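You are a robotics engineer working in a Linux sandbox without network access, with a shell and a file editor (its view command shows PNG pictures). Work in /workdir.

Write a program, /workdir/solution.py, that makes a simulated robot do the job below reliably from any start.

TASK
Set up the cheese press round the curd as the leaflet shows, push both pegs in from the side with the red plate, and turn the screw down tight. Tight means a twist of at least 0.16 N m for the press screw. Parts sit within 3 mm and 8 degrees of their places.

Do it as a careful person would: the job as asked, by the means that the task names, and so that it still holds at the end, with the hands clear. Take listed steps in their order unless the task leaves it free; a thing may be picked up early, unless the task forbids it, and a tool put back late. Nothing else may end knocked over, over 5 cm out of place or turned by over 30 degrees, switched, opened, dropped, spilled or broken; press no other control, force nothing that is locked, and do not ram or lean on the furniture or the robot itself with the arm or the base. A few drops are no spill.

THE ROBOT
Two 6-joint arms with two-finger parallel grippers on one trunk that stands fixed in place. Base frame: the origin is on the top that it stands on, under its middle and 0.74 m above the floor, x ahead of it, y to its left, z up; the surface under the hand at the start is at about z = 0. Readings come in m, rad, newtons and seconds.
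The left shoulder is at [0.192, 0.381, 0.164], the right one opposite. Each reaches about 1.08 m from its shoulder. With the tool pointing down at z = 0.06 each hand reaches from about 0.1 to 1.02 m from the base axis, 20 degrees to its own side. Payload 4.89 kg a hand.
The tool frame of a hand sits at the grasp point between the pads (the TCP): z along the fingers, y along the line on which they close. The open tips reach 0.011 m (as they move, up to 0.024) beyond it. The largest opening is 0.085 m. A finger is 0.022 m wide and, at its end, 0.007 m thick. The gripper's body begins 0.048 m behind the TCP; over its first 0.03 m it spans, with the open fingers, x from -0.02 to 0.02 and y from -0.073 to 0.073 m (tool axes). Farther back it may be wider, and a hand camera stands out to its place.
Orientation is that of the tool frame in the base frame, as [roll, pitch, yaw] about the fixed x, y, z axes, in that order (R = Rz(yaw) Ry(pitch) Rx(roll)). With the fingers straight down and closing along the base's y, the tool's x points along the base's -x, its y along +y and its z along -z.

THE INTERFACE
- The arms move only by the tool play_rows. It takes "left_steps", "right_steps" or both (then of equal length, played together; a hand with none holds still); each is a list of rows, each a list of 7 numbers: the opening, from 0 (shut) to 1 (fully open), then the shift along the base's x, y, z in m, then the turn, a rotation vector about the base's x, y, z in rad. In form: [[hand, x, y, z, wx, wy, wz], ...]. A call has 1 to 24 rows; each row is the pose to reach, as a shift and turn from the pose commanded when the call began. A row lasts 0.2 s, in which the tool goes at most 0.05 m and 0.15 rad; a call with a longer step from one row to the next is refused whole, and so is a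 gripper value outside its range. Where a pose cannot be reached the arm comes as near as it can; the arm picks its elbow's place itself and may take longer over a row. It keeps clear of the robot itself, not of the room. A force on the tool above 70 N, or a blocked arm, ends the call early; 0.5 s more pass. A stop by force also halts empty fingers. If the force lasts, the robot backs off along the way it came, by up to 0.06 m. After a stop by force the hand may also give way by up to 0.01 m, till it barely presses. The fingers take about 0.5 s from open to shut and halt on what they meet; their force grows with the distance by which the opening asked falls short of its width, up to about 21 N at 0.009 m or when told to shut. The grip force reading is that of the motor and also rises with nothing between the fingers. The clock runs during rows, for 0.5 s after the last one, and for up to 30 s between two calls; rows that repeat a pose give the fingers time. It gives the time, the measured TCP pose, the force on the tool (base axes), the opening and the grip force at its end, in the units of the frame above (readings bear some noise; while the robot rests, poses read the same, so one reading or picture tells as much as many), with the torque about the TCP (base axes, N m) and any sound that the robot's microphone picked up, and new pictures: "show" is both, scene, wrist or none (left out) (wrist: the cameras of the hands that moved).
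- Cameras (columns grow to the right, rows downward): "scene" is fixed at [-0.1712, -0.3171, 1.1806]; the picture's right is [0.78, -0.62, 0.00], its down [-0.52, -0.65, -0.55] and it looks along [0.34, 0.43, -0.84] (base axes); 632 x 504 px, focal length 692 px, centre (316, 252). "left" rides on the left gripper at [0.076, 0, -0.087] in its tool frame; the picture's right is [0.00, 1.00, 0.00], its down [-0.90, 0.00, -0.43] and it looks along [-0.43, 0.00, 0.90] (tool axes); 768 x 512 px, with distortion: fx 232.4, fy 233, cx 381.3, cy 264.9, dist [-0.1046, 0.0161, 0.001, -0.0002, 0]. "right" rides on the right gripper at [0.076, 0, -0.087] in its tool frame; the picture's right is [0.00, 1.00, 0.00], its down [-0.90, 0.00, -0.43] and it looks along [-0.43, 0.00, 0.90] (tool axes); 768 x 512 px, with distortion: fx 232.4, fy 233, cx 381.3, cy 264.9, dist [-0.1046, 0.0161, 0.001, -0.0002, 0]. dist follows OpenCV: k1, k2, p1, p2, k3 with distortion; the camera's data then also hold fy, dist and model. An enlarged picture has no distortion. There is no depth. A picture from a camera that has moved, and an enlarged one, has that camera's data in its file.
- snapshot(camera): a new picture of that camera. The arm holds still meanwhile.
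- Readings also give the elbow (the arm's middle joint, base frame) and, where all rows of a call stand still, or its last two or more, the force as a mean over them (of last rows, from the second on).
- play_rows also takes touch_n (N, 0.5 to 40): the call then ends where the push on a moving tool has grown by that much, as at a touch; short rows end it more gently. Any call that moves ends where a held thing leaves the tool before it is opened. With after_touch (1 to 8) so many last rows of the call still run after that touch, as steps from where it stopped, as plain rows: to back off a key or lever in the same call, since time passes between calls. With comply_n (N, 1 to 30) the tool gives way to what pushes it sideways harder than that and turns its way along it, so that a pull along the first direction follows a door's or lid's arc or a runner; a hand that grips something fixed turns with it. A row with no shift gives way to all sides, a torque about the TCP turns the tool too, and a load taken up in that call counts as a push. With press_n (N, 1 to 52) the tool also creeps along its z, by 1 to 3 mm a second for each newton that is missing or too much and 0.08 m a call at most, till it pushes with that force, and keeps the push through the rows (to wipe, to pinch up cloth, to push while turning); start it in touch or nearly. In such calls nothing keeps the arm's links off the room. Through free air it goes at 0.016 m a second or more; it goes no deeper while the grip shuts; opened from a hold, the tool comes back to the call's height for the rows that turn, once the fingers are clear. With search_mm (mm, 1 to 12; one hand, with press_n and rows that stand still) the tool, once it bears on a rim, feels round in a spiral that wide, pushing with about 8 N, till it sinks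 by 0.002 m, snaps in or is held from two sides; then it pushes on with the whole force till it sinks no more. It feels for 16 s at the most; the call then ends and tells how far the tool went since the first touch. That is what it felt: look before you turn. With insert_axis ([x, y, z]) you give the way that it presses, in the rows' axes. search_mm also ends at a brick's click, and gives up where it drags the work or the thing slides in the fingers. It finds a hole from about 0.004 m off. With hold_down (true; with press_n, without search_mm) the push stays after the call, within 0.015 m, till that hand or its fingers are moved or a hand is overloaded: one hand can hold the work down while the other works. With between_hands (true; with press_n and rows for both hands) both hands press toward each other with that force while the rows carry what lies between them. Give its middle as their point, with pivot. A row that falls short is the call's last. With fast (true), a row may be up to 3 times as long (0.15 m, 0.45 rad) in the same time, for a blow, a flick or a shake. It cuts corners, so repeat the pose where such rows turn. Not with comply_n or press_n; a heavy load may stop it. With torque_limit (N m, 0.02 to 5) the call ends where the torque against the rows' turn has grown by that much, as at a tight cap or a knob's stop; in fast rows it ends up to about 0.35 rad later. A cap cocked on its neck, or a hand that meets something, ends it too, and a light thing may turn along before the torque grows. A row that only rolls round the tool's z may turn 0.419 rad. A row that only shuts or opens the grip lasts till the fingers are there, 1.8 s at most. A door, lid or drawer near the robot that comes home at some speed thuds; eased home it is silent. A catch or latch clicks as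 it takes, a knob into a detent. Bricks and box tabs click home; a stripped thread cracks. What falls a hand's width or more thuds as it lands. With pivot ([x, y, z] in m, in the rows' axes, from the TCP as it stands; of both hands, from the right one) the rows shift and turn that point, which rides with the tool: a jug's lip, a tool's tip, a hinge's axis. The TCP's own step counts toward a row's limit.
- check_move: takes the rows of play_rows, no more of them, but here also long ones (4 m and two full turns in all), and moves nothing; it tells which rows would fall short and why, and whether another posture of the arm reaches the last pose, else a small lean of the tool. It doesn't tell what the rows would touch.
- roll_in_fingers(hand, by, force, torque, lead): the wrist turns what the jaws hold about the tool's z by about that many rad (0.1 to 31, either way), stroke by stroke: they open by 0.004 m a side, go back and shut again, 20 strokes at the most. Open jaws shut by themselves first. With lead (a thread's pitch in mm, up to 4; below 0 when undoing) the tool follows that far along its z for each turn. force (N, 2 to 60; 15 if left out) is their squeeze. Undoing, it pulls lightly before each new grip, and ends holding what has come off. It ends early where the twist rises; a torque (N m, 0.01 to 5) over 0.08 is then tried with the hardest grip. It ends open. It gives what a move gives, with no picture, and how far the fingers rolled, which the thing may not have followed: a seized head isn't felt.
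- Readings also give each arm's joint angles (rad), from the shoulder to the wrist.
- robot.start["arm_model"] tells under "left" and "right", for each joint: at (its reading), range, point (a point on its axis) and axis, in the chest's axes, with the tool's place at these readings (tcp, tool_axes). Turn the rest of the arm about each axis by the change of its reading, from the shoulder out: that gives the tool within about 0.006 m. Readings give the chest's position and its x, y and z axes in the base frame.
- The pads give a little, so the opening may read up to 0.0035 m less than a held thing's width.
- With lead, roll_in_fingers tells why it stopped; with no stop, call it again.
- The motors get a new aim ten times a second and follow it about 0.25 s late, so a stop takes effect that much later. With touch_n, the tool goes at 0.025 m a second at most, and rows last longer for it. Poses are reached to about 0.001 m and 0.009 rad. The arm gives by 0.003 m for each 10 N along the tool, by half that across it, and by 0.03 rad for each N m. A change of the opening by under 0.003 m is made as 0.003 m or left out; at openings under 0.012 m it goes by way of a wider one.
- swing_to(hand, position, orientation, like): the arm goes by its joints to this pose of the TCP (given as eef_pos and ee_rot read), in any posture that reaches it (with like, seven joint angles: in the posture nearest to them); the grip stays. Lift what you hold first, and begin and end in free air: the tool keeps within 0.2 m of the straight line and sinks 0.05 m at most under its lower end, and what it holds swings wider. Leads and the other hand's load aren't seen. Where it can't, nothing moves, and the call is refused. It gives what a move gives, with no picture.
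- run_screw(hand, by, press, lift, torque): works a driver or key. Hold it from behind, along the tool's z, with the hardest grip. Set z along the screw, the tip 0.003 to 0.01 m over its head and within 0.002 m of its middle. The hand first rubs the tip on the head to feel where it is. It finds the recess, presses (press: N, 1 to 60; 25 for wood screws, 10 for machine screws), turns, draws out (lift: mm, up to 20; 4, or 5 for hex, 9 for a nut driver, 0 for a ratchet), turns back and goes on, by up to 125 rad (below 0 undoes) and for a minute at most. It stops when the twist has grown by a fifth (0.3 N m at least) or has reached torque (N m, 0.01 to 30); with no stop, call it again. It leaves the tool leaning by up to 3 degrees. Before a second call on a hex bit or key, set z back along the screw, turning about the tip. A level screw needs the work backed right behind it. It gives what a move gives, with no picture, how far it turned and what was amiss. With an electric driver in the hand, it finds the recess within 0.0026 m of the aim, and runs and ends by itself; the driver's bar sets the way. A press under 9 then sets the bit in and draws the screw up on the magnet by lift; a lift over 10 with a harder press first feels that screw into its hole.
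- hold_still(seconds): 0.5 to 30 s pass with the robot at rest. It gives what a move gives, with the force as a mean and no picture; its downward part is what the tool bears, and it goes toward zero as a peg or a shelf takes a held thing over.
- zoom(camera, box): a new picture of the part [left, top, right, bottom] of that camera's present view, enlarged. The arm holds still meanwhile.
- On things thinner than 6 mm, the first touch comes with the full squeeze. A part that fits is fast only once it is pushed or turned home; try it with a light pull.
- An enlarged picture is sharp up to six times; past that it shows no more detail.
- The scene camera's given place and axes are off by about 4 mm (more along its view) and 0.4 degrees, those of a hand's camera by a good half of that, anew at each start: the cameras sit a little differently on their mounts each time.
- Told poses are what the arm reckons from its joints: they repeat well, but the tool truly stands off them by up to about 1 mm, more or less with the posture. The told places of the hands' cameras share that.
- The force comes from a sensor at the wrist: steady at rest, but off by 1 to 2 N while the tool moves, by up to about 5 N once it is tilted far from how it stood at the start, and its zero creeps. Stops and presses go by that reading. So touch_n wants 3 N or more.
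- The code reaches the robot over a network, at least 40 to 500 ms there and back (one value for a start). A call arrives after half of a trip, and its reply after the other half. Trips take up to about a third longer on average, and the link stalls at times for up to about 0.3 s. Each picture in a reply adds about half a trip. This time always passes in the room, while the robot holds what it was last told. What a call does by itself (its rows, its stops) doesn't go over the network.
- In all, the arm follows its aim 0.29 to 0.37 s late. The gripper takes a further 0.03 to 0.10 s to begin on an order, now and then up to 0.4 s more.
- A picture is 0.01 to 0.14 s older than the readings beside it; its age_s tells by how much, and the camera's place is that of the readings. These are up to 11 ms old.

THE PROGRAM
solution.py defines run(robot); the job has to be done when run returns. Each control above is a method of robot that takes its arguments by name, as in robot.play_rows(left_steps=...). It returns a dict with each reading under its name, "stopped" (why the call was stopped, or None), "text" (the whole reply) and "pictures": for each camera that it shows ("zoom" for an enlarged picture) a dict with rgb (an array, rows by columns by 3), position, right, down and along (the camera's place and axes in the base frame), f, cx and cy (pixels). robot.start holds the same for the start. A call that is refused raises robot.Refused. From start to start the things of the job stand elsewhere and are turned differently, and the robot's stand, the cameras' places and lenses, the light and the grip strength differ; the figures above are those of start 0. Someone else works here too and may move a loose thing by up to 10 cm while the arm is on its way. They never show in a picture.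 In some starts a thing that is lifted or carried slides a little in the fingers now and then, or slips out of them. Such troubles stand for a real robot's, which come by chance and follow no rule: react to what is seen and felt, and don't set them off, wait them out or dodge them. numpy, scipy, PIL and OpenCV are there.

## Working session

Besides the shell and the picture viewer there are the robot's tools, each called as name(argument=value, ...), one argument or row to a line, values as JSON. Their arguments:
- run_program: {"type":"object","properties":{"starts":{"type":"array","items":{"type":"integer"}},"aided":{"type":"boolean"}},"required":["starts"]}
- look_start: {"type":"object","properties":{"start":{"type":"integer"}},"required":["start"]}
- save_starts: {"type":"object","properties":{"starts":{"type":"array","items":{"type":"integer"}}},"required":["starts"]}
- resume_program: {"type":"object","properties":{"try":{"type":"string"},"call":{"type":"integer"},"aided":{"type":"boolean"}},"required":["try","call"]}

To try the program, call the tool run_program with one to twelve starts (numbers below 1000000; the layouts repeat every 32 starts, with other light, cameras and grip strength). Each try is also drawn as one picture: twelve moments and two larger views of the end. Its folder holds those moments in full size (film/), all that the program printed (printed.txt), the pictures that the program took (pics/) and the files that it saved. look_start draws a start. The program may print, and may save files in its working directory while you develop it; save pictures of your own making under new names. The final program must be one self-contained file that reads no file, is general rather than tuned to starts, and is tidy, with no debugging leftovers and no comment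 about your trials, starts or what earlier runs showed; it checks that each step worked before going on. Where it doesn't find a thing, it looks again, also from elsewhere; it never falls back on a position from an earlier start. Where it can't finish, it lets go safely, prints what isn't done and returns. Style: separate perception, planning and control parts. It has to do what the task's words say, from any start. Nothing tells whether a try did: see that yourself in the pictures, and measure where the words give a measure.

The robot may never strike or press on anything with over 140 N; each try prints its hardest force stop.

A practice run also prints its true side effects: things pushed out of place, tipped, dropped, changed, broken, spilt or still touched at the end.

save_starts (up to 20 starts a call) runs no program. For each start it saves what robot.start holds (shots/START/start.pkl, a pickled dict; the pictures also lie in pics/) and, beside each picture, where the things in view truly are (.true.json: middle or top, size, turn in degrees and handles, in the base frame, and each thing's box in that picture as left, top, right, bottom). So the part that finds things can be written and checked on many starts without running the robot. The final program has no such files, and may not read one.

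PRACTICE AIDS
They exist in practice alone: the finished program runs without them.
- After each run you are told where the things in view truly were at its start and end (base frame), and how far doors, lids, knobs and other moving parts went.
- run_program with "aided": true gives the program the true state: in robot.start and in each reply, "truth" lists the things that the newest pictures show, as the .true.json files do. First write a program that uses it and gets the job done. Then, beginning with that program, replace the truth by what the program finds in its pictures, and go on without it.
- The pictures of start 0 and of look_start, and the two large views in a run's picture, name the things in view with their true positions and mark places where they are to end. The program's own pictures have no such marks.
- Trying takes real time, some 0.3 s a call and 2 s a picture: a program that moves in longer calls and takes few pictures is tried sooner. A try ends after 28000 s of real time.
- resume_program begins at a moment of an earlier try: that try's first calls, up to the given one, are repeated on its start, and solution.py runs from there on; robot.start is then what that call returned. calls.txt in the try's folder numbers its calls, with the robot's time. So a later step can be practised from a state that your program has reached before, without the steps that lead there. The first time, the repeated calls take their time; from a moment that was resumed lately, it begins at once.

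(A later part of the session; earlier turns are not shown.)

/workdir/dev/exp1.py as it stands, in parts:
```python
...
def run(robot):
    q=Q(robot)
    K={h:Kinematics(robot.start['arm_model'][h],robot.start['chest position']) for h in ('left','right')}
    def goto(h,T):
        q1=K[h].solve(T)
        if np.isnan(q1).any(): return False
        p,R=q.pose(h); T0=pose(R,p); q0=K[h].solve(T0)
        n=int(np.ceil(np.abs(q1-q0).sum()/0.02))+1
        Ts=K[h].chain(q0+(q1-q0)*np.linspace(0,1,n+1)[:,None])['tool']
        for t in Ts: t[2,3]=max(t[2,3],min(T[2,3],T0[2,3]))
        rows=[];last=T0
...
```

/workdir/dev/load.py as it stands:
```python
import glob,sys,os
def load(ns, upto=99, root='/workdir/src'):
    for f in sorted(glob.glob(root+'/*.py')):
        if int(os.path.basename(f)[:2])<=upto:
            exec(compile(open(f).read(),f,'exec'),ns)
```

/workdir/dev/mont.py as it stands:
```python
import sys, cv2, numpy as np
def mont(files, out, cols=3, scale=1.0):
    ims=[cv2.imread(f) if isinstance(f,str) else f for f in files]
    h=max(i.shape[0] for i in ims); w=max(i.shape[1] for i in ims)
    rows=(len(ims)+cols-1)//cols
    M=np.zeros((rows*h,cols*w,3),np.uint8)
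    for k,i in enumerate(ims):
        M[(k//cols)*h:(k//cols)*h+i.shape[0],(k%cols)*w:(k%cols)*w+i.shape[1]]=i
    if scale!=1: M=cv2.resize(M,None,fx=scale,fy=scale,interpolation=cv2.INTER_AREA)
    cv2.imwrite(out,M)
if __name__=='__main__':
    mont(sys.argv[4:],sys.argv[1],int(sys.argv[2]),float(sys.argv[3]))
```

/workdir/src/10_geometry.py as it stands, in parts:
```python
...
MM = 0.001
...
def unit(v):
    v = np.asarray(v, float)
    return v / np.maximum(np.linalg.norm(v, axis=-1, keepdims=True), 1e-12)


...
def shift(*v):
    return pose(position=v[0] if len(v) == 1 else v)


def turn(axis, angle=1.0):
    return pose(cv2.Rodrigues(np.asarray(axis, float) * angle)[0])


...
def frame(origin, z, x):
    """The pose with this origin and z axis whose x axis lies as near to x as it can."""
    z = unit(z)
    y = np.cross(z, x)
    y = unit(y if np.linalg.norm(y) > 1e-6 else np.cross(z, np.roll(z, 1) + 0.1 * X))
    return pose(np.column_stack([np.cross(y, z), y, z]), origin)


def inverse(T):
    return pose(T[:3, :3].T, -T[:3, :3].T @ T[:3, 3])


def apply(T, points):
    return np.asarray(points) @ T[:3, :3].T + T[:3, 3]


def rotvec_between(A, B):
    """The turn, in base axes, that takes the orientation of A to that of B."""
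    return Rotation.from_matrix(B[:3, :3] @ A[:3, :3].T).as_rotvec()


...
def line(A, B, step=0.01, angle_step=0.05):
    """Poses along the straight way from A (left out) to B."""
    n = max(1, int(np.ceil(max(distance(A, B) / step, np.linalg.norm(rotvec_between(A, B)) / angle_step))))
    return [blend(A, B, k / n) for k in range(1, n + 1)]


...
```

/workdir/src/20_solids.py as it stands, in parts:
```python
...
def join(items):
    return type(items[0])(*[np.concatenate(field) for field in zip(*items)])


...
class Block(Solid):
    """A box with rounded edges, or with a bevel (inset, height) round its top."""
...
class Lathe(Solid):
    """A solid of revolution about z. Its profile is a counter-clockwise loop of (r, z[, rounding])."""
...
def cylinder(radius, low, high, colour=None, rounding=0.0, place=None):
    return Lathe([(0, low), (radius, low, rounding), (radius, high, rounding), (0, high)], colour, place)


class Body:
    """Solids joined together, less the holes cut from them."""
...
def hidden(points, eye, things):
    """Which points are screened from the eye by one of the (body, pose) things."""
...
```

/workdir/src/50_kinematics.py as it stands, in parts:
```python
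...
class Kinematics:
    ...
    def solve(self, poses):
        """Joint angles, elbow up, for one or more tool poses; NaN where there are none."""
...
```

```bash
cd /workdir; cat > src/30_camera.py <<'EOF'
# ======================================================================================
# Perception: pictures, and fitting the models' edges to them
# ======================================================================================


class Camera:
    """Holds how the camera truly sits on its mount, as a correction of its told pose."""

    def __init__(self, doubt):
        self.correction = np.eye(4)
        self.doubt = np.asarray(doubt, float)


class View:
    """One picture with its camera, the tools' poses and the robot's shapes at that moment."""

    def __init__(self, picture, camera, tools=None, screens=()):
        self.rgb = np.ascontiguousarray(picture["rgb"], np.uint8)
        self.camera, self.tools, self.screens = camera, tools or {}, list(screens)
        self.told = frame(picture["position"], picture["along"], picture["right"])
        self.focal = np.array([picture["f"], picture.get("fy", picture["f"])])
        self.centre = np.array([picture["cx"], picture["cy"]]) - 0.5
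        self.dist = picture.get("dist")
        self.size = np.array(self.rgb.shape[1::-1])
        self.levels = {}

    @property
    def pose(self):
        return self.told @ self.camera.correction

    @property
    def eye(self):
        return self.pose[:3, 3]

    def project(self, points):
        """Pixel positions of points; far outside the picture for those behind the camera."""
        p = apply(inverse(self.pose), points)
        xy = np.clip(p[..., :2] / np.maximum(p[..., 2:], 1e-6), -9, 9)
        if self.dist is not None:
            k1, k2, p1, p2, k3 = self.dist
            x, y = xy[..., 0], xy[..., 1]
            r2 = x * x + y * y
            gain = 1 + r2 * (k1 + r2 * (k2 + r2 * k3))
            xy = np.stack([x * gain + 2 * p1 * x * y + p2 * (r2 + 2 * x * x),
                           y * gain + p1 * (r2 + 2 * y * y) + 2 * p2 * x * y], -1)
        return np.where(p[..., 2:] > 0.01, xy * self.focal + self.centre, -1e4)

    def shows(self, pixels, border=2):
        return np.all((pixels >= border) & (pixels <= self.size - 1 - border), -1)

    def colours_at(self, pixels, blur):
        """Colours at an array of pixel positions, in the picture smoothed by about `blur` pixels."""
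        level = max(0, int(round(2 * np.log2(max(blur, 0.7) / 0.7))))
        if level not in self.levels:
            self.levels[level] = cv2.GaussianBlur(self.rgb.astype(np.float32), (0, 0), 0.7 * 2 ** (level / 2))
        return cv2.remap(self.levels[level], pixels.astype(np.float32), None, cv2.INTER_LINEAR,
                         borderMode=cv2.BORDER_REPLICATE)


class Guess:
    """A body's pose, in the base frame or in the frame of the tool that carries it.

    `doubt` holds the spreads of its shift and turn along the axes of `pivot`."""

    def __init__(self, body, T, doubt, pivot=None, carrier=None):
        self.body, self.T, self.carrier = body, T, carrier
        self.doubt = np.asarray(doubt, float)
        self.pivot = shift(apply(T, body.middle)) if pivot is None else pivot
        self.moved = np.zeros(6)
        self.support, self.seen = 0.0, 0.0

    def carried(self, view, T):
        return view.tools[self.carrier] @ T if self.carrier else T

    def move(self, step):
        self.T = self.pivot @ shift(step[:3]) @ turn(step[3:]) @ inverse(self.pivot) @ self.T
        self.pivot = self.pivot @ shift(step[:3])
        self.moved += step


Probes = namedtuple("Probes", "point slope weight scale offsets strength")


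def probe_edges(view, body, T, screens, span):
    """Look for edges in the picture, up to `span` to each side of the body's visible outline."""
    outline = body.outline(apply(inverse(T), view.eye))
    point, tangent, normal = apply(T, outline.point), outline.tangent @ T[:3, :3].T, outline.normal @ T[:3, :3].T
    keep = view.shows(view.project(point), 4)
    keep[keep] = ~hidden(point[keep] + 0.3 * MM * normal[keep], view.eye, [(body, T)] + screens)
    if keep.sum() < 4:
        return None
    point, tangent, weight = point[keep], tangent[keep], outline.weight[keep]
    pixel = view.project(point)
    motion = np.stack([(view.project(point + 1e-5 * axis) - pixel) / 1e-5 for axis in np.eye(3)], -1)
    along = np.einsum("nij,nj->ni", motion, tangent)
    across = unit(along)[:, ::-1] * [1, -1]
    slope = np.einsum("ni,nij->nj", across, motion)
    scale = np.linalg.norm(slope, axis=1)
    weight = weight * np.clip(np.linalg.norm(along, axis=1) / scale, 0, 1)

    reach = max(span * np.median(scale), 4.0)
    stride = max(reach / 24, 0.5)
    ticks = np.arange(-int(reach / stride) - 2, int(reach / stride) + 3) * stride
    rung = unit(along) * max(stride, min(0.4 * MM * np.median(scale), 2.5))
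    profile = sum(view.colours_at((pixel + k * rung)[:, None] + ticks[:, None] * across[:, None], stride)
                  for k in (-1, 0, 1)) / 3
    profile = np.log(profile + 25)
    change = (profile[:, 2:] - profile[:, :-2]) / (2 * stride) * max(stride, 1.0)
    bright = change.mean(-1)
    contrast = np.sqrt(bright ** 2 + 3 * np.sum((change - bright[..., None]) ** 2, -1))
    before, here, after = contrast[:, :-2], contrast[:, 1:-1], contrast[:, 2:]
    peaks = np.where((here > before) & (here >= after), here, 0)
    best = np.argsort(-peaks, axis=1)[:, :6]
    before, here, after, peaks = (np.take_along_axis(a, best, 1) for a in (before, here, after, peaks))
    offsets = ticks[2:-2][best] + stride * np.clip(0.5 * (after - before) / (2 * here - before - after + 1e-9), -1, 1)
    strength = peaks ** 2 / (peaks ** 2 + 0.025 ** 2) * np.sqrt(peaks / (peaks.max(1, keepdims=True) + 1e-9))
    return Probes(point, slope, weight, scale, offsets, strength)


def twist_slopes(probes, pivot):
    """How each probe's edge moves in the picture with a shift and turn along the pivot's axes."""
    lever = np.cross(probes.point - pivot[:3, 3], probes.slope)
    return np.hstack([probes.slope @ pivot[:3, :3], lever @ pivot[:3, :3]])


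def fit_edges(guesses, views, scenery=(), spans=(6 * MM, 2.5 * MM, MM), cameras=()):
    """Move the guesses (and correct the given cameras) till their edges meet those in the views.

    Each guess is left with `support`, the share of its outline that was found."""
    doubt = np.concatenate([g.doubt for g in guesses] + [c.doubt for c in cameras])
    corrected = np.zeros(6 * len(cameras))
    for span in spans:
        found, rows, owner = [], [], []
        for view, (i, guess) in itertools.product(views, enumerate(guesses)):
            screens = [(g.body, g.carried(view, g.T)) for g in guesses if g is not guess] + list(scenery) + view.screens
            probes = probe_edges(view, guess.body, guess.carried(view, guess.T), screens, span)
            if probes is not None:
                row = np.zeros((len(probes.point), len(doubt)))
                row[:, 6 * i:6 * i + 6] = twist_slopes(probes, guess.carried(view, guess.pivot))
                if view.camera in cameras:
                    column = 6 * (len(guesses) + cameras.index(view.camera))
                    row[:, column:column + 6] = -twist_slopes(probes, view.pose)
                found.append(probes)
                rows.append(row)
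                owner += [i] * len(row)
        if not found:
            for guess in guesses:
                guess.support = guess.seen = 0.0
            return guesses
        probes, slopes, owner = join(found), np.vstack(rows), np.array(owner)
        moved = np.concatenate([g.moved for g in guesses] + [corrected])
        noise = np.hypot(0.4 * MM * probes.scale, 1.0)
        step = np.zeros(len(doubt))
        for width in np.geomspace(0.6 * span, 0.15 * span, 14):
            sigma = np.maximum(width * probes.scale, 0.9)
            share = probes.strength * np.exp(-0.5 * ((probes.offsets - (slopes @ step)[:, None]) / sigma[:, None]) ** 2)
            total = share.sum(1)
            target = np.sum(share * probes.offsets, 1) / (total + 1e-12)
            weight = probes.weight * total / (total + 0.15) / (noise ** 2 + sigma ** 2)
            step = np.linalg.solve((slopes.T * weight) @ slopes + np.diag(doubt ** -2),
                                   slopes.T @ (weight * target) - moved * doubt ** -2)
        miss = np.abs(probes.offsets - (slopes @ step)[:, None]) / np.maximum(0.5 * MM * probes.scale, 1.2)[:, None]
        met = np.max(np.minimum(1.5 * probes.strength, 1) * np.exp(-0.5 * miss ** 4), 1)
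        for i, guess in enumerate(guesses):
            guess.move(step[6 * i:6 * i + 6])
            weight = probes.weight[owner == i]
            guess.seen = weight.sum()
            guess.support = float(weight @ met[owner == i] / (guess.seen + 5))
        corrected += step[6 * len(guesses):]
        for camera, change in zip(cameras, step[6 * len(guesses):].reshape(-1, 6)):
            camera.correction = camera.correction @ shift(change[:3]) @ turn(change[3:])
    return guesses
EOF
cat > dev/dims.py <<'EOF'
# parametric part models for measuring
def mm(*rows): return [tuple(MM*v for v in r) for r in rows]
def box(hx,hy,z0,z1,cx=0,cy=0,r=0,bevel=None,c=None):
    return Block(MM*np.array([cx-hx,cy-hy,z0]),MM*np.array([cx+hx,cy+hy,z1]),c,r*MM,bevel and (bevel[0]*MM,bevel[1]*MM))
ALONG_Y=turn(X,-np.pi/2)
M={}
M['cheese press base']=(dict(hx=118,hy=68,h=36,r=2.5,ri=52,ro=55.5,rh=41,sx=88,ax=8.8,ay=10.3,px=40,p0=7,p1=29),
  lambda d: Body([box(d.hx,d.hy,0,d.h,r=d.r),Lathe(mm((d.ri,d.h),(d.ro,d.h),(d.ro,d.rh),(d.ri,d.rh))),box(d.px,0.5,d.p0,d.p1,cy=-d.hy)],
     [box(d.ax,d.ay,12,d.h,cx=s*d.sx) for s in (-1,1)]))
M['cross beam']=(dict(hx=112,hy=18,h=24,r=2.5,sx=88,ax=9.6,ay=10.5,nr=14,nh=29,ni=6.2,nc=7.8),
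  lambda d: Body([box(d.hx,d.hy,0,d.h,r=d.r),Lathe(mm((d.ni,d.h),(d.nr,d.h),(d.nr,d.nh),(d.nc,d.nh),(d.ni,d.nh-1.5)))],
     [box(d.ax,d.ay,0,d.h,cx=s*d.sx) for s in (-1,1)]+[cylinder(d.ni*MM,-MM,30*MM)]))
M['press post']=(dict(hx=14,hy=15,r=2.5,z0=22,z1=141,ax=8,ay=10,bx=8,by=10,bi=2,bh=3,pz=172,pr=5),
  lambda d: Body([box(d.hx,d.hy,d.z0,d.z1,r=d.r),box(d.ax,d.ay,0,d.z0),box(d.bx,d.by,d.z1,191,bevel=(d.bi,d.bh))],
     [cylinder(d.pr*MM,-d.by*MM,d.by*MM,place=shift(0,0,d.pz*MM)@ALONG_Y)]))
M['whey dish']=(dict(r0=49,r1=57,ri=55.5,rf=48,zf=2,rr=39,rh=5,h=24),
  lambda d: Body([Lathe(mm((0,0),(d.r0,0),(d.r1,d.h),(d.ri,d.h),(d.rf,d.zf),(d.rr+2,d.zf),(d.rr+2,d.rh),(d.rr,d.rh),(d.rr,d.zf),(0,d.zf)))]))
M['drainer']=(dict(r0=38,r1=38,rc=35.5,ri=34,zc=15,zf=8,h=18),
  lambda d: Body([Lathe(mm((0,0),(d.r0,0),(d.r1,d.h),(d.rc,d.h),(d.ri,d.zc),(d.ri,d.zf),(0,d.zf)))]))
M['round curd']=(dict(r=28,h=36,q=3),
  lambda d: Body([Lathe(mm((0,0),(d.r,0,d.q),(d.r,d.h,d.q),(0,d.h)))]))
M['mould hoop']=(dict(r=33,ri=30,h=52,rb=30),
  lambda d: Body([Lathe(mm((d.rb,0),(d.r,0),(d.r,d.h),(d.ri,d.h)))]))
M['follower']=(dict(r=29.3,h=8,k=11,kc=10,kz=31,H=33),
  lambda d: Body([Lathe(mm((0,0),(d.r,0),(d.r,d.h),(d.k,d.h),(d.k,d.kz),(d.kc,d.H),(0,d.H)))]))
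M['pressure block']=(dict(r=20,r1=19,h=24,q=2,b=11,H=26),
  lambda d: Body([Lathe(mm((0,0),(d.r,0),(d.r1,d.h,d.q),(d.b,d.h),(d.b,d.H),(0,d.H)))]))
M['locking peg']=(dict(rt=2.5,zt=4,rs=4,zh=45,rh=8,c=1.5,L=61),
  lambda d: Body([Lathe(mm((0,0),(d.rt,0),(d.rs,d.zt),(d.rs,d.zh),(d.rh-d.c,d.zh),(d.rh,d.zh+d.c),(d.rh,d.L-d.c),(d.rh-d.c,d.L),(0,d.L)))],spacing=1.5*MM))
M['press screw']=(dict(rs=6,zh=62,rh=10,zk=71,L=88,rl=8,dl=18,q=2.5),
  lambda d: Body([Lathe(mm((0,0),(d.rs-1,0),(d.rs,1),(d.rs,d.zh),(0,d.zh))),cylinder(d.rh*MM,d.zh*MM,d.zk*MM),cylinder(0.0195,d.zk*MM,d.L*MM,rounding=d.q*MM)]+
     [cylinder(d.rl*MM,d.zk*MM,d.L*MM,rounding=d.q*MM,place=turn(Z,k*np.pi/3)@shift(d.dl*MM,0,0)) for k in range(6)],spacing=2*MM))
EOF
cat > dev/draw.py <<'EOF'
def overlay(view,things,screens=(),crop=True,size=None,col=(0,255,0),pad=15):
    im=view.rgb[...,::-1].copy(); allp=[]
    for body,T in things:
        o=body.outline(apply(inverse(T),view.eye)); p=apply(T,o.point); n=o.normal@T[:3,:3].T
        k=~hidden(p+0.3*MM*n,view.eye,list(things)+list(screens)+view.screens)
        allp.append((view.project(p[k]),o.weight[k]))
    uv=np.vstack([a for a,w in allp]); w=np.concatenate([w for a,w in allp]); ok=view.shows(uv,0); uv=uv[ok]; w=w[ok]
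    lo=np.zeros(2,int); s=1
    if crop and len(uv):
        lo=np.maximum(uv.min(0)-pad,0).astype(int); hi=np.minimum(uv.max(0)+pad,view.size).astype(int)
        im=im[lo[1]:hi[1],lo[0]:hi[0]]
    if size:
        s=min(size[0]/im.shape[1],size[1]/im.shape[0]); im=cv2.resize(im,None,fx=s,fy=s,interpolation=cv2.INTER_CUBIC if s>1 else cv2.INTER_AREA)
    for (u,v),ww in zip((uv-lo+0.5)*s-0.5,w):
        if ww>0.1: cv2.circle(im,(int(round(u*16)),int(round(v*16))),14,col if ww>0.8 else (255,0,255),-1,cv2.LINE_AA,4)
    return im
EOF
cat > dev/measure.py <<'EOF'
import sys,pickle,types,time; sys.path.insert(0,'/workdir/dev')
from load import load; load(globals())
from mont import mont
exec(open('/workdir/dev/dims.py').read()); exec(open('/workdir/dev/draw.py').read())
NS=types.SimpleNamespace
data,truth=pickle.load(open('/workdir/runs/005_start2/views.pkl','rb'))
cams={h:Camera([2*MM]*3+[0.004]*3) for h in ('left','right')}
FING=Body([box(12,5,-28,12,cy=s*47) for s in(-1,1)]+[box(16,16,-70,-24,cy=s*57) for s in(-1,1)]+[box(20,40,-100,-50)])
def views(n,i=0): return [View(d['pic'],cams[d['hand']],screens=[(FING,d['tool'])]) for d in data if d['name']==n and d['i']==i]
def T0(t,body):
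    yaw=np.radians(t['yaw']); R=turn(Z,yaw)
    if t['name']=='locking peg': return None
    return shift(t['centre'][0],t['centre'][1],0)@R
def fitdims(n,g,vs,d,fixed=(),spans=(3*MM,1.5*MM,MM,MM),scen=()):
    mk=M[n][1]; keys=[k for k in d if k not in fixed]
    for span in spans:
        g.body=mk(NS(**d)); fit_edges([g],vs,scen,spans=(span,))
        bs=[mk(NS(**{**d,k:d[k]+1e-4})) for k in keys]
        rows=[];ps=[]
        for v in vs:
            pr=probe_edges(v,g.body,g.T,v.screens+list(scen),span)
            if pr is None: continue
            eye=apply(inverse(g.T),v.eye); P=apply(g.T,g.body.outline(eye).point)
            idx=cKDTree(P).query(pr.point)[1]; cols=[]
            for b in bs:
                Q=apply(g.T,b.outline(eye).point); Q=Q[cKDTree(Q).query(pr.point)[1]]
                dp=(Q-pr.point)/1e-4; dp[np.linalg.norm(dp,axis=1)>0.004]=0
                cols.append(np.sum(dp*pr.slope,1))
            rows.append(np.hstack([twist_slopes(pr,g.pivot),np.array(cols).T])); ps.append(pr)
        J=np.vstack(rows); pr=join(ps); doubt=np.concatenate([g.doubt,[1.5]*len(keys)]); step=np.zeros(len(doubt))
        for width in np.geomspace(0.6*span,0.2*span,14):
            sg=np.maximum(width*pr.scale,0.9); sh=pr.strength*np.exp(-0.5*((pr.offsets-(J@step)[:,None])/sg[:,None])**2); tot=sh.sum(1)
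            tg=(sh*pr.offsets).sum(1)/(tot+1e-12); w=pr.weight*tot/(tot+0.15)/(sg**2+2)
            H=(J.T*w)@J+np.diag(doubt**-2); step=np.linalg.solve(H,J.T@(w*tg))
        g.move(step[:6])
        for k,s in zip(keys,step[6:]): d[k]+=s
    sd=np.sqrt(np.diag(np.linalg.inv(H)))[6:]
    g.body=mk(NS(**d))
    print(n,' '.join(f'{k}={d[k]:.2f}({s:.2f})' for k,s in zip(keys,sd)),'sup %.2f'%g.support,np.round(apply(g.T,g.body.middle),4))
TAB=[0.01,0.01,0.0003,0.002,0.002,0.3]
if __name__=='__main__':
    n='cheese press base'; t=[t for t in truth if t['name']==n][0]; d=dict(M[n][0]); vs=views(n)
    g=Guess(M[n][1](NS(**d)),T0(t,None),TAB); t0=time.time()
    fit_edges([g],vs,cameras=list(cams.values())); print(time.time()-t0,len(vs),g.support)
    for it in range(3):
        fitdims(n,g,vs,d,fixed=('hx','hy','rh'))
        fit_edges([g],vs,cameras=list(cams.values()),spans=(1.5*MM,MM))
    for c in cams.values(): print(np.round(c.correction[:3,3]*1000,2),np.round(rotvec_between(np.eye(4),c.correction)*1000,2))
    for v in vs:
        h=Guess(g.body,g.T,[0.01,0.01,1e-5,1e-5,1e-5,0.3]); fit_edges([h],[v],spans=(2*MM,MM)); print(np.round(h.moved[[0,1,5]]*1000,2),round(h.support,2),end=' ')
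    pickle.dump({h:c.correction for h,c in cams.items()},open('/workdir/dev/cams2.pkl','wb'))
    mont([overlay(v,[(g.body,g.T)],size=(760,520)) for v in vs[1:9:2]],'/workdir/viz/a.png',2)
EOF
python3 dev/measure.py
```

```text
0.8761146068572998 18 0.7266251616088253
cheese press base h=40.42(0.08) r=2.86(0.08) ri=51.58(0.02) ro=56.77(0.02) sx=87.83(0.04) ax=8.91(0.04) ay=10.04(0.04) px=40.09(0.16) p0=10.12(0.48) p1=36.31(0.21) sup 0.83 [0.3493 0.0142 0.0163]
cheese press base h=40.50(0.08) r=2.84(0.08) ri=51.59(0.02) ro=56.77(0.02) sx=87.84(0.04) ax=8.91(0.04) ay=10.04(0.04) px=39.98(0.17) p0=10.22(0.48) p1=36.31(0.21) sup 0.83 [0.3493 0.0142 0.0203]
cheese press base h=40.51(0.08) r=2.84(0.08) ri=51.59(0.02) ro=56.78(0.02) sx=87.84(0.04) ax=8.91(0.04) ay=10.04(0.04) px=39.99(0.17) p0=10.20(0.48) p1=36.30(0.21) sup 0.83 [0.3493 0.0142 0.0205]
[ 0.01  1.9  -9.09] [-0.28 -2.13  0.93]
[-0.08  0.08 -2.07] [ 0.4   2.9  -3.29]
[-0.37 -0.53 -0.35] 0.95 [-0.49 -0.02 -2.56] 0.8 [-0.26 -0.3  -0.17] 0.95 [-0.09 -0.05  1.47] 0.76 [-0.34 -0.27 -0.4 ] 0.96 [-0.32 -0.38  0.54] 0.88 [-0.51  0.09 -0.41] 0.96 [-0.58 -0.1  -0.28] 0.89 [ 0.47  0.03 -0.59] 0.94 [ 0.38  0.49 -1.21] 0.78 [0.22 0.16 0.32] 0.95 [0.27 0.75 1.69] 0.74 [ 0.23  0.   -0.17] 0.95 [0.45 0.37 0.99] 0.87 [0.19 0.19 0.22] 0.96 [0.26 0.15 0.06] 0.9 [0.48 0.01 0.14] 0.95 [0.22 0.26 0.31] 0.79 
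```

View /workdir/viz/a.png

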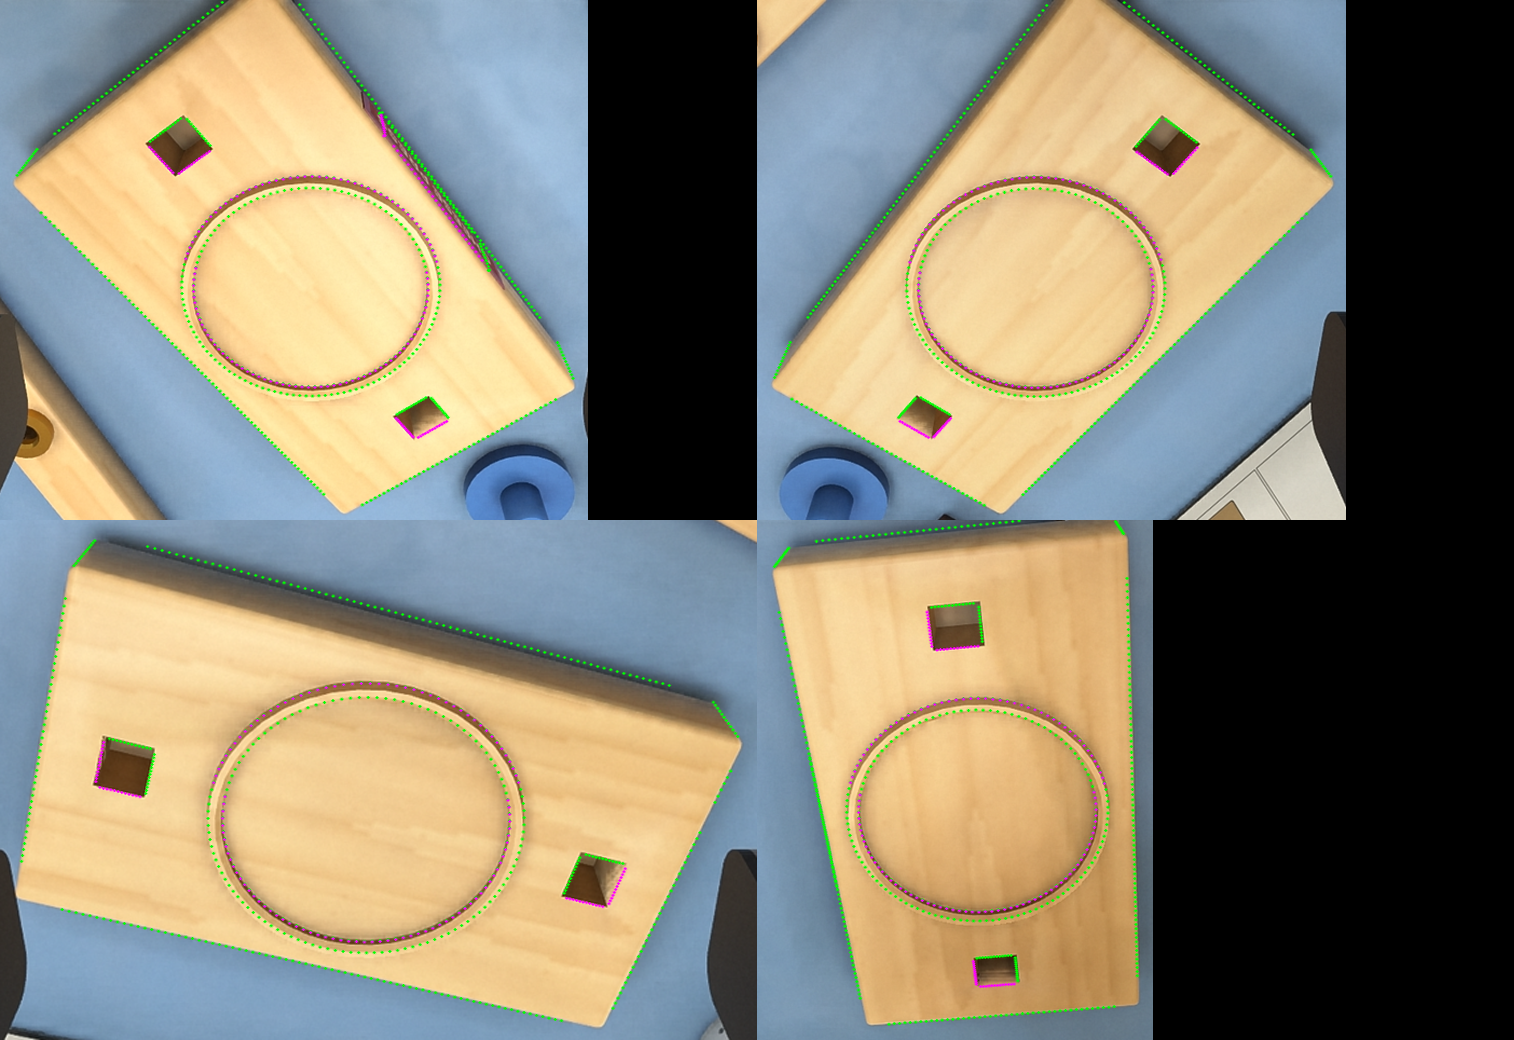

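```bash
cd /workdir; cat > dev/t.py <<'EOF'
exec(open('/workdir/dev/measure.py').read().split("if __name__")[0])
n='cheese press base'; t=[t for t in truth if t['name']==n][0]; vs=views(n)
for h0,ri,ro in ((36,51.5,54.5),(37,51.5,54.5),(35,51.5,54.5)):
    for c in cams.values(): c.correction=np.eye(4)
    d=dict(M[n][0]); d.update(h=h0,ri=ri,ro=ro,ay=10.3,hy=67.5)
    g=Guess(M[n][1](NS(**d)),T0(t,None),TAB)
    fit_edges([g],vs,cameras=list(cams.values()))
    for it in range(3):
        fitdims(n,g,vs,d,fixed=('hx','h'),spans=(1.5*MM,MM))
        fit_edges([g],vs,cameras=list(cams.values()),spans=(1.5*MM,MM))
    for c in cams.values(): print(np.round(c.correction[:3,3]*1000,2),np.round(rotvec_between(np.eye(4),c.correction)*1000,2))
    if h0==36:
        pickle.dump({h:c.correction for h,c in cams.items()},open('/workdir/dev/cams2.pkl','wb'))
        mont([overlay(v,[(g.body,g.T)],size=(900,640)) for v in vs[1:9:4]],'/workdir/viz/a.png',2)
        for v in vs:
            h=Guess(g.body,g.T,[0.01,0.01,1e-5,1e-5,1e-5,0.3]); fit_edges([h],[v],spans=(2*MM,MM)); print(np.round(h.moved[[0,1,5]]*1000,2),round(h.support,2),end=' ')
        print()
EOF
python3 dev/t.py
```

```text
cheese press base hy=68.04(0.02) r=3.20(0.09) ri=51.42(0.02) ro=53.64(0.02) rh=38.99(0.08) sx=87.84(0.04) ax=8.94(0.04) ay=10.06(0.04) px=40.35(0.18) p0=5.52(0.49) p1=31.18(0.23) sup 0.82 [0.3493 0.0141 0.0196]
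cheese press base hy=68.07(0.02) r=3.28(0.09) ri=51.57(0.02) ro=54.02(0.02) rh=36.23(0.07) sx=87.81(0.04) ax=8.93(0.04) ay=10.05(0.04) px=40.27(0.17) p0=5.96(0.49) p1=31.34(0.22) sup 0.81 [0.3493 0.0142 0.0182]
cheese press base hy=68.04(0.02) r=3.08(0.09) ri=51.57(0.02) ro=53.95(0.02) rh=35.87(0.07) sx=87.83(0.04) ax=8.92(0.04) ay=10.06(0.04) px=40.33(0.18) p0=5.95(0.49) p1=31.40(0.22) sup 0.81 [0.3493 0.0142 0.018 ]
[-0.2  -0.6  -5.03] [-1.57 -1.45  1.12]
[ 0.1  -2.52  2.04] [-1.32  2.12 -3.01]
[-0.34 -0.56 -0.06] 0.95 [-0.4  -0.08 -0.93] 0.83 [-0.28 -0.31  0.49] 0.96 [-0.05 -0.04  0.67] 0.82 [-0.42 -0.27 -0.  ] 0.94 [-0.37 -0.35 -1.1 ] 0.76 [-0.55  0.06  0.01] 0.94 [-0.67  0.02  0.51] 0.83 [ 0.38 -0.04 -0.95] 0.95 [ 0.31  0.4  -0.37] 0.81 [0.2  0.09 0.28] 0.97 [0.32 0.57 0.45] 0.78 [ 0.23  0.   -0.47] 0.95 [ 0.62  0.22 -0.09] 0.73 [0.17 0.21 0.  ] 0.95 [0.34 0.32 0.16] 0.8 [0.42 0.05 0.11] 0.95 [0.11 0.24 0.13] 0.82 
cheese press base hy=68.02(0.02) r=3.26(0.09) ri=51.58(0.02) ro=54.08(0.02) rh=36.91(0.07) sx=87.84(0.04) ax=8.94(0.04) ay=10.07(0.04) px=40.15(0.20) p0=6.49(0.49) p1=32.59(0.24) sup 0.79 [0.3493 0.0142 0.0189]
cheese press base hy=68.02(0.02) r=2.97(0.09) ri=51.60(0.02) ro=53.98(0.02) rh=36.87(0.07) sx=87.86(0.04) ax=8.92(0.04) ay=10.07(0.04) px=40.28(0.18) p0=6.65(0.49) p1=32.44(0.22) sup 0.80 [0.3493 0.0142 0.0185]
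cheese press base hy=68.03(0.02) r=2.99(0.09) ri=51.60(0.02) ro=53.97(0.02) rh=36.87(0.07) sx=87.85(0.04) ax=8.92(0.04) ay=10.07(0.04) px=40.30(0.18) p0=6.67(0.49) p1=32.38(0.22) sup 0.80 [0.3493 0.0141 0.0186]
[-0.23 -0.21 -5.97] [-1.67 -1.45  1.21]
[ 0.1  -2.08  1.1 ] [-1.27  2.14 -3.01]
cheese press base hy=67.99(0.02) r=3.38(0.09) ri=51.34(0.02) ro=56.22(0.02) rh=38.03(0.07) sx=87.66(0.04) ax=8.87(0.04) ay=10.05(0.04) px=40.39(0.18) p0=4.58(0.48) p1=29.85(0.23) sup 0.77 [0.3493 0.0142 0.019 ]
cheese press base hy=68.06(0.02) r=3.41(0.09) ri=51.49(0.02) ro=56.78(0.02) rh=35.15(0.07) sx=87.74(0.04) ax=8.92(0.04) ay=10.04(0.04) px=40.45(0.17) p0=5.28(0.49) p1=30.20(0.22) sup 0.86 [0.3493 0.0142 0.0176]
cheese press base hy=68.07(0.02) r=3.29(0.09) ri=51.54(0.02) ro=56.80(0.02) rh=35.15(0.07) sx=87.78(0.04) ax=8.93(0.04) ay=10.05(0.04) px=40.51(0.18) p0=5.18(0.49) p1=30.22(0.22) sup 0.87 [0.3493 0.0142 0.0176]
[-0.09 -0.54 -3.96] [-0.26 -1.71  0.9 ]
[ 0.14 -2.4   3.12] [ 0.18  2.07 -3.1 ]
```

View /workdir/viz/a.png

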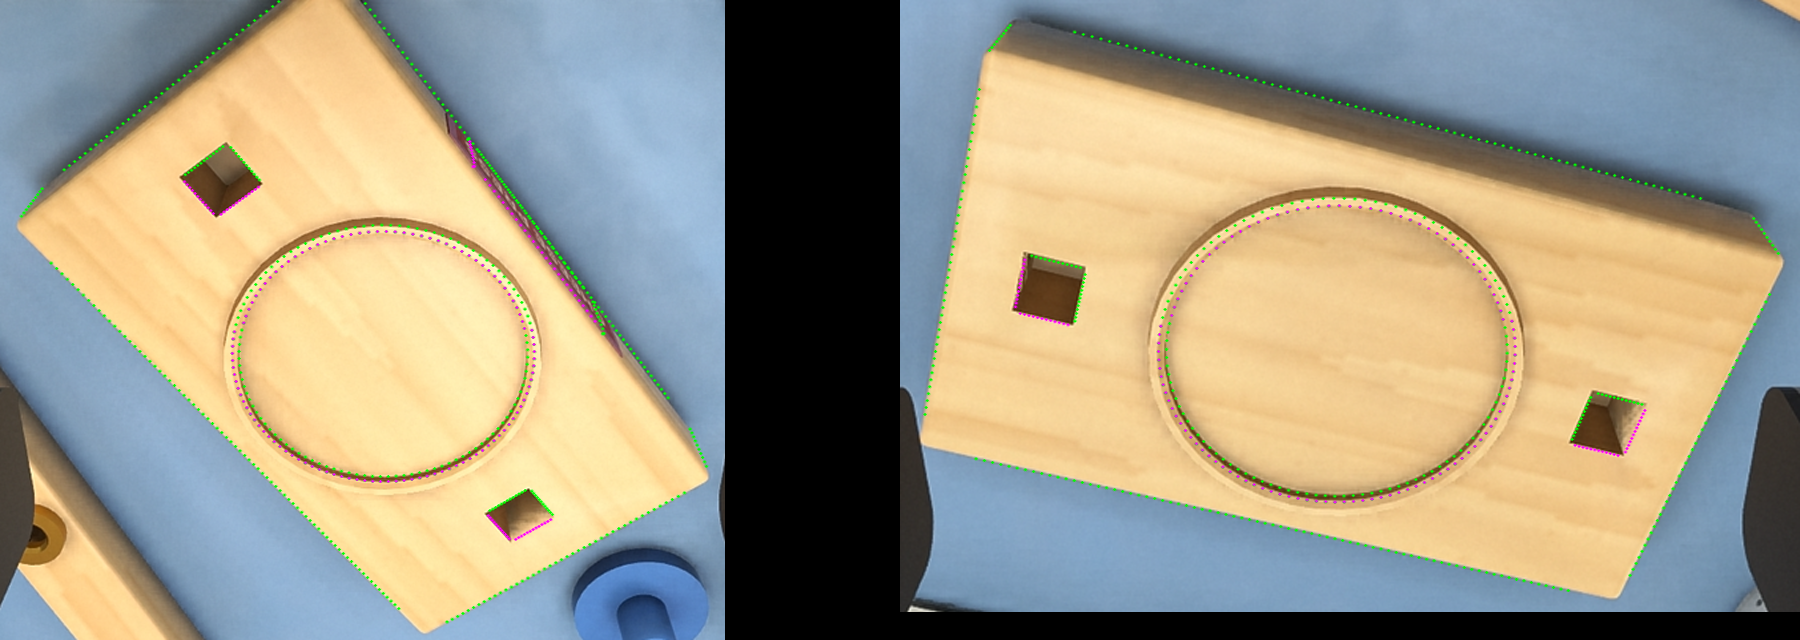

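```bash
cd /workdir; cat > dev/rz.py <<'EOF'
exec(open('/workdir/dev/measure.py').read().split("if __name__")[0])
for h,c in pickle.load(open('/workdir/dev/cams2.pkl','rb')).items(): cams[h].correction=c
def rzmap(vs,T,r0,r1,z0,z1,res=0.2,px=20):
    rs=np.arange(r0,r1,res); zs=np.arange(z1,z0,-res); acc=np.zeros((len(zs),len(rs))); cnt=acc.copy()
    for v in vs:
        L=np.log(cv2.GaussianBlur(v.rgb.astype(np.float32),(0,0),0.8)+25)
        gx=cv2.Sobel(L,cv2.CV_32F,1,0)/8; gy=cv2.Sobel(L,cv2.CV_32F,0,1)/8
        for a in np.arange(0,360,7.5)*np.pi/180:
            P=MM*(rs[None,:,None]*np.array([np.cos(a),np.sin(a),0])+zs[:,None,None]*Z)
            uv=v.project(apply(T,P)).astype(np.float32); t=unit(v.project(apply(T,P+1e-4*np.array([-np.sin(a),np.cos(a),0])))-uv)
            g=np.linalg.norm(cv2.remap(gx,uv,None,1)*t[...,1:]-cv2.remap(gy,uv,None,1)*t[...,:1],axis=-1)
            acc+=g/(g+0.06); cnt+=v.shows(uv)
    m=acc/np.maximum(cnt,1); m=(m-m.min())/(m.max()-m.min())
    im=cv2.applyColorMap((255*m).astype(np.uint8),cv2.COLORMAP_INFERNO); im=cv2.resize(im,None,fx=px*res,fy=px*res)
    for r in range(int(np.ceil(r0/5))*5,int(r1),5): cv2.putText(im,str(r),(int((r-r0)*px),12),0,0.45,(0,255,0)); cv2.line(im,(int((r-r0)*px),0),(int((r-r0)*px),6),(0,255,0))
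    for z in range(int(np.ceil(z0/5))*5,int(z1),5): cv2.putText(im,'-'+str(z),(0,int((z1-z)*px)+4),0,0.45,(0,255,0))
    pk=(ndimage.maximum_filter(m,(13,7))==m)&(m>0.35)
    print('  peaks',[(round(float(rs[j]),1),round(float(zs[i]),1),round(float(m[i,j]),2)) for i,j in zip(*np.nonzero(pk))])
    return im
if __name__=='__main__':
    ims=[]
    n='cheese press base'; vs=views(n); ims.append(rzmap(vs[:8],shift(0.3490,0.0140,0),46,62,28,48,px=14))
    for n,rr in (('whey dish',(30,62,-3,30)),('drainer',(20,42,-3,24)),('mould hoop',(22,38,-4,58)),('follower',(3,33,-3,38)),('pressure block',(5,25,-3,31))):
        t=[t for t in truth if t['name']==n][0]; vs=views(n); d=dict(M[n][0])
        g=Guess(M[n][1](NS(**d)),T0(t,None),TAB); fit_edges([g],vs)
        print(n,len(vs),np.round(g.T[:3,3],4),t['centre'],round(g.support,2))
        if vs: ims.append(rzmap(vs,shift(*g.T[:2,3],0),*rr,px=14))
    H=max(i.shape[0] for i in ims)
    cv2.imwrite('/workdir/viz/a.png',np.hstack([np.pad(i,((0,H-i.shape[0]),(0,8),(0,0))) for i in ims]))
    import collections; print(collections.Counter((d['name'],d['i']) for d in data))
EOF
python3 dev/rz.py
```

```text
  peaks [(50.8, 44.0, 0.68), (53.4, 40.6, 0.9), (56.0, 40.4, 0.92), (52.0, 37.8, 1.0), (56.8, 36.0, 0.88), (54.2, 35.2, 0.93), (52.8, 33.4, 0.97), (54.8, 30.8, 0.91), (56.8, 28.8, 0.77)]
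whey dish 0 [0.144 0.274 0.   ] [0.144, 0.274, 0.012] 0.0
drainer 2 [ 3.182e-01  4.744e-01 -2.000e-04] [0.318, 0.472, 0.009] 0.88
  peaks [(28.6, 24.0, 0.43), (34.4, 22.8, 0.48), (33.2, 20.8, 0.59), (36.2, 20.2, 0.59), (22.8, 18.6, 0.37), (25.2, 18.2, 0.4), (35.2, 17.6, 1.0), (38.0, 17.4, 0.89), (34.2, 15.4, 0.9), (27.4, 15.0, 0.39), (37.0, 14.6, 0.73), (28.8, 12.8, 0.44), (35.8, 12.4, 0.78), (41.8, 11.4, 0.37), (34.4, 9.4, 0.51), (38.0, 9.4, 0.48), (31.4, 9.2, 0.62), (41.2, 8.2, 0.52), (26.4, 7.2, 0.35), (33.0, 6.6, 0.73), (40.2, 6.0, 0.6), (27.6, 4.8, 0.41), (25.4, 4.6, 0.43), (28.2, 3.2, 0.42), (39.0, 3.2, 0.53), (27.4, 1.2, 0.43), (37.4, -1.4, 0.67), (29.2, -1.8, 0.46)]
mould hoop 7 [ 4.316e-01  2.302e-01 -4.000e-04] [0.432, 0.228, 0.026] 0.77
  peaks [(29.2, 56.8, 0.49), (32.4, 56.6, 0.47), (31.2, 54.4, 0.47), (29.8, 51.6, 1.0), (33.6, 50.6, 0.93), (32.6, 47.8, 0.49), (34.2, 45.4, 0.55), (30.2, 43.4, 0.43), (29.8, 34.2, 0.35), (33.8, 32.8, 0.37), (34.2, 27.8, 0.4), (34.2, 25.2, 0.39), (34.2, 19.2, 0.37), (34.2, 16.2, 0.37), (34.2, 7.6, 0.39), (29.4, 5.8, 0.38), (34.0, 1.8, 0.46), (29.8, -0.0, 0.59), (31.8, -3.8, 0.46)]
follower 6 [ 0.3555 -0.1713  0.0013] [0.355, -0.174, 0.017] 0.86
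  peaks [(10.0, 38.0, 0.51), (9.6, 32.6, 1.0), (11.0, 30.4, 0.63), (11.2, 28.4, 0.64), (11.4, 22.2, 0.59), (11.2, 16.0, 0.62), (11.2, 10.4, 0.77), (29.4, 9.6, 0.99), (31.4, 6.0, 0.58), (8.2, 4.2, 0.54), (29.8, 2.6, 0.62), (9.6, 2.4, 0.5), (10.6, 0.8, 0.53)]
pressure block 1 [ 0.2481 -0.2584 -0.    ] [0.247, -0.261, 0.013] 0.84
  peaks [(14.0, 31.0, 0.59), (10.8, 25.4, 1.0), (19.6, 22.6, 1.0), (16.4, 16.2, 0.49), (5.4, 13.8, 0.52), (14.2, 12.6, 0.43), (13.0, 10.0, 0.41), (20.2, 10.0, 0.4), (20.2, 6.8, 0.37), (22.8, 6.2, 0.51), (10.6, 5.8, 0.39), (9.0, 2.8, 0.39), (20.0, 0.0, 0.71), (6.0, -2.6, 0.55)]
Counter({('cheese press base', 0): 18, ('mould hoop', 0): 7, ('follower', 0): 6, ('press screw', 0): 6, ('cross beam', 0): 5, ('locking peg', 1): 4, ('drainer', 0): 2, ('press post', 0): 2, ('locking peg', 0): 2, ('press post', 1): 2, ('round curd', 0): 1, ('pressure block', 0): 1})
```

View /workdir/viz/a.png

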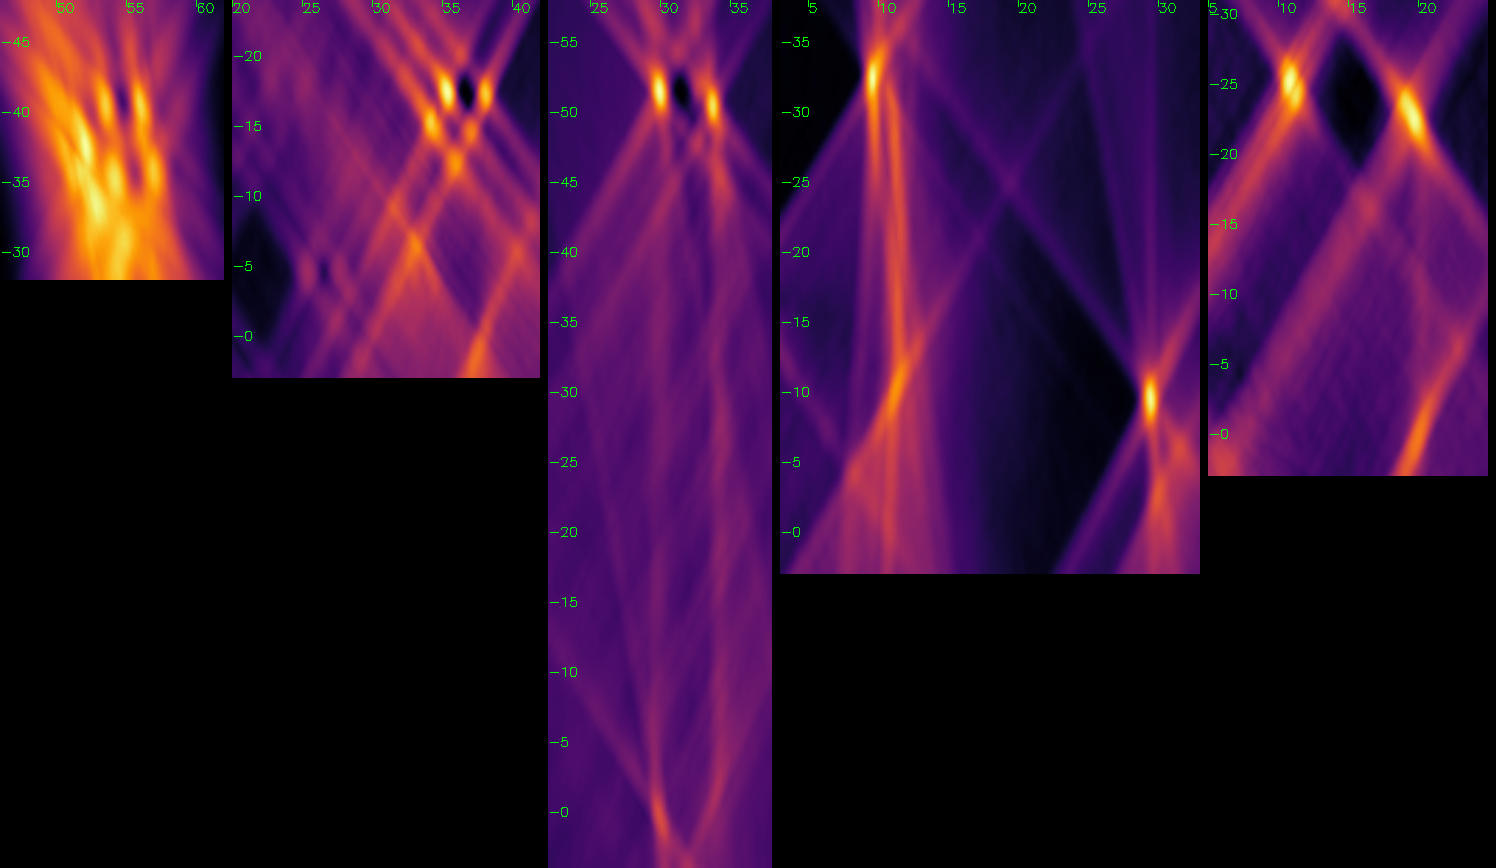

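```bash
cd /workdir; cat > dev/t.py <<'EOF'
exec(open('/workdir/dev/rz.py').read().split("if __name__")[0])
for h in ('left','right'):
    A=np.array([(inverse(d['tool'])@View(d['pic'],cams[h]).told)[:3,3] for d in data if d['hand']==h]); print(h,A.mean(0),A.std(0))
ims=[]
OFF=shift(0.0003,0.0023,0)
def tr(n,i=0): return [t for t in truth if t['name']==n][i]
n='cross beam'; d=dict(M[n][0]); vs=views(n); g=Guess(M[n][1](NS(**d)),OFF@T0(tr(n),None),TAB); fit_edges([g],vs); fitdims(n,g,vs,d,fixed=('hx',))
ims+=[overlay(v,[(g.body,g.T)],size=(630,480)) for v in vs[:1]]
ims.append(rzmap(vs,g.T,2,18,18,34,px=24))
n='press post'
for i in (0,1):
    d=dict(M[n][0]); vs=views(n,i); g=Guess(M[n][1](NS(**d)),OFF@T0(tr(n,i),None),TAB); fit_edges([g],vs); fitdims(n,g,vs,d)
    ims+=[overlay(v,[(g.body,g.T)],size=(630,480)) for v in vs[:1]]
n='locking peg'
d=dict(M[n][0]); vs=views(n,1); t=tr(n,1); b=M[n][1](NS(**d)); best=None
for sg in (0,np.pi):
    g=Guess(b,OFF@shift(t['centre'])@turn(Z,np.radians(t['yaw'])+sg)@turn(X,np.radians(83))@shift(-b.middle),[.01,.01,.002,.1,.1,.2]); fit_edges([g],vs)
    if best is None or g.support>best.support: best=g; bs=sg
g=best; print(bs); fitdims(n,g,vs,d); print(g.T[:3,2]); ims+=[overlay(v,[(g.body,g.T)],size=(630,480)) for v in vs[:2]]
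n='press screw'
d=dict(M[n][0]); vs=views(n); t=tr(n); b=M[n][1](NS(**d)); best=None
for sg in np.arange(0,6.28,np.pi/12):
  for roll in (0,np.pi/6):
    g=Guess(b,OFF@shift(t['centre'])@turn(Z,sg)@turn(X,np.radians(77))@turn(Z,roll)@shift(-b.middle),[.01,.01,.002,.1,.1,.2]); fit_edges([g],vs[:2],spans=(6*MM,2*MM))
    if best is None or g.support>best.support: best=g; bs=sg,roll
g=best; print(bs); fitdims(n,g,vs,d); print(g.T[:3,:]); ims+=[overlay(v,[(g.body,g.T)],size=(630,480)) for v in vs[:3]]
mont(ims,'/workdir/viz/a.png',3)
EOF
python3 dev/t.py
```

```text
Traceback (most recent call last):
  File "/workdir/dev/t.py", line 1, in <module>
    exec(open('/workdir/dev/rz.py').read().split("if __name__")[0])
    ~~~~^^^^^^^^^^^^^^^^^^^^^^^^^^^^^^^^^^^^^^^^^^^^^^^^^^^^^^^^^^^
  File "<string>", line 1
    exec(open('/workdir/dev/measure.py').read().split("
                                                      ^
SyntaxError: unterminated string literal (detected at line 1)
```

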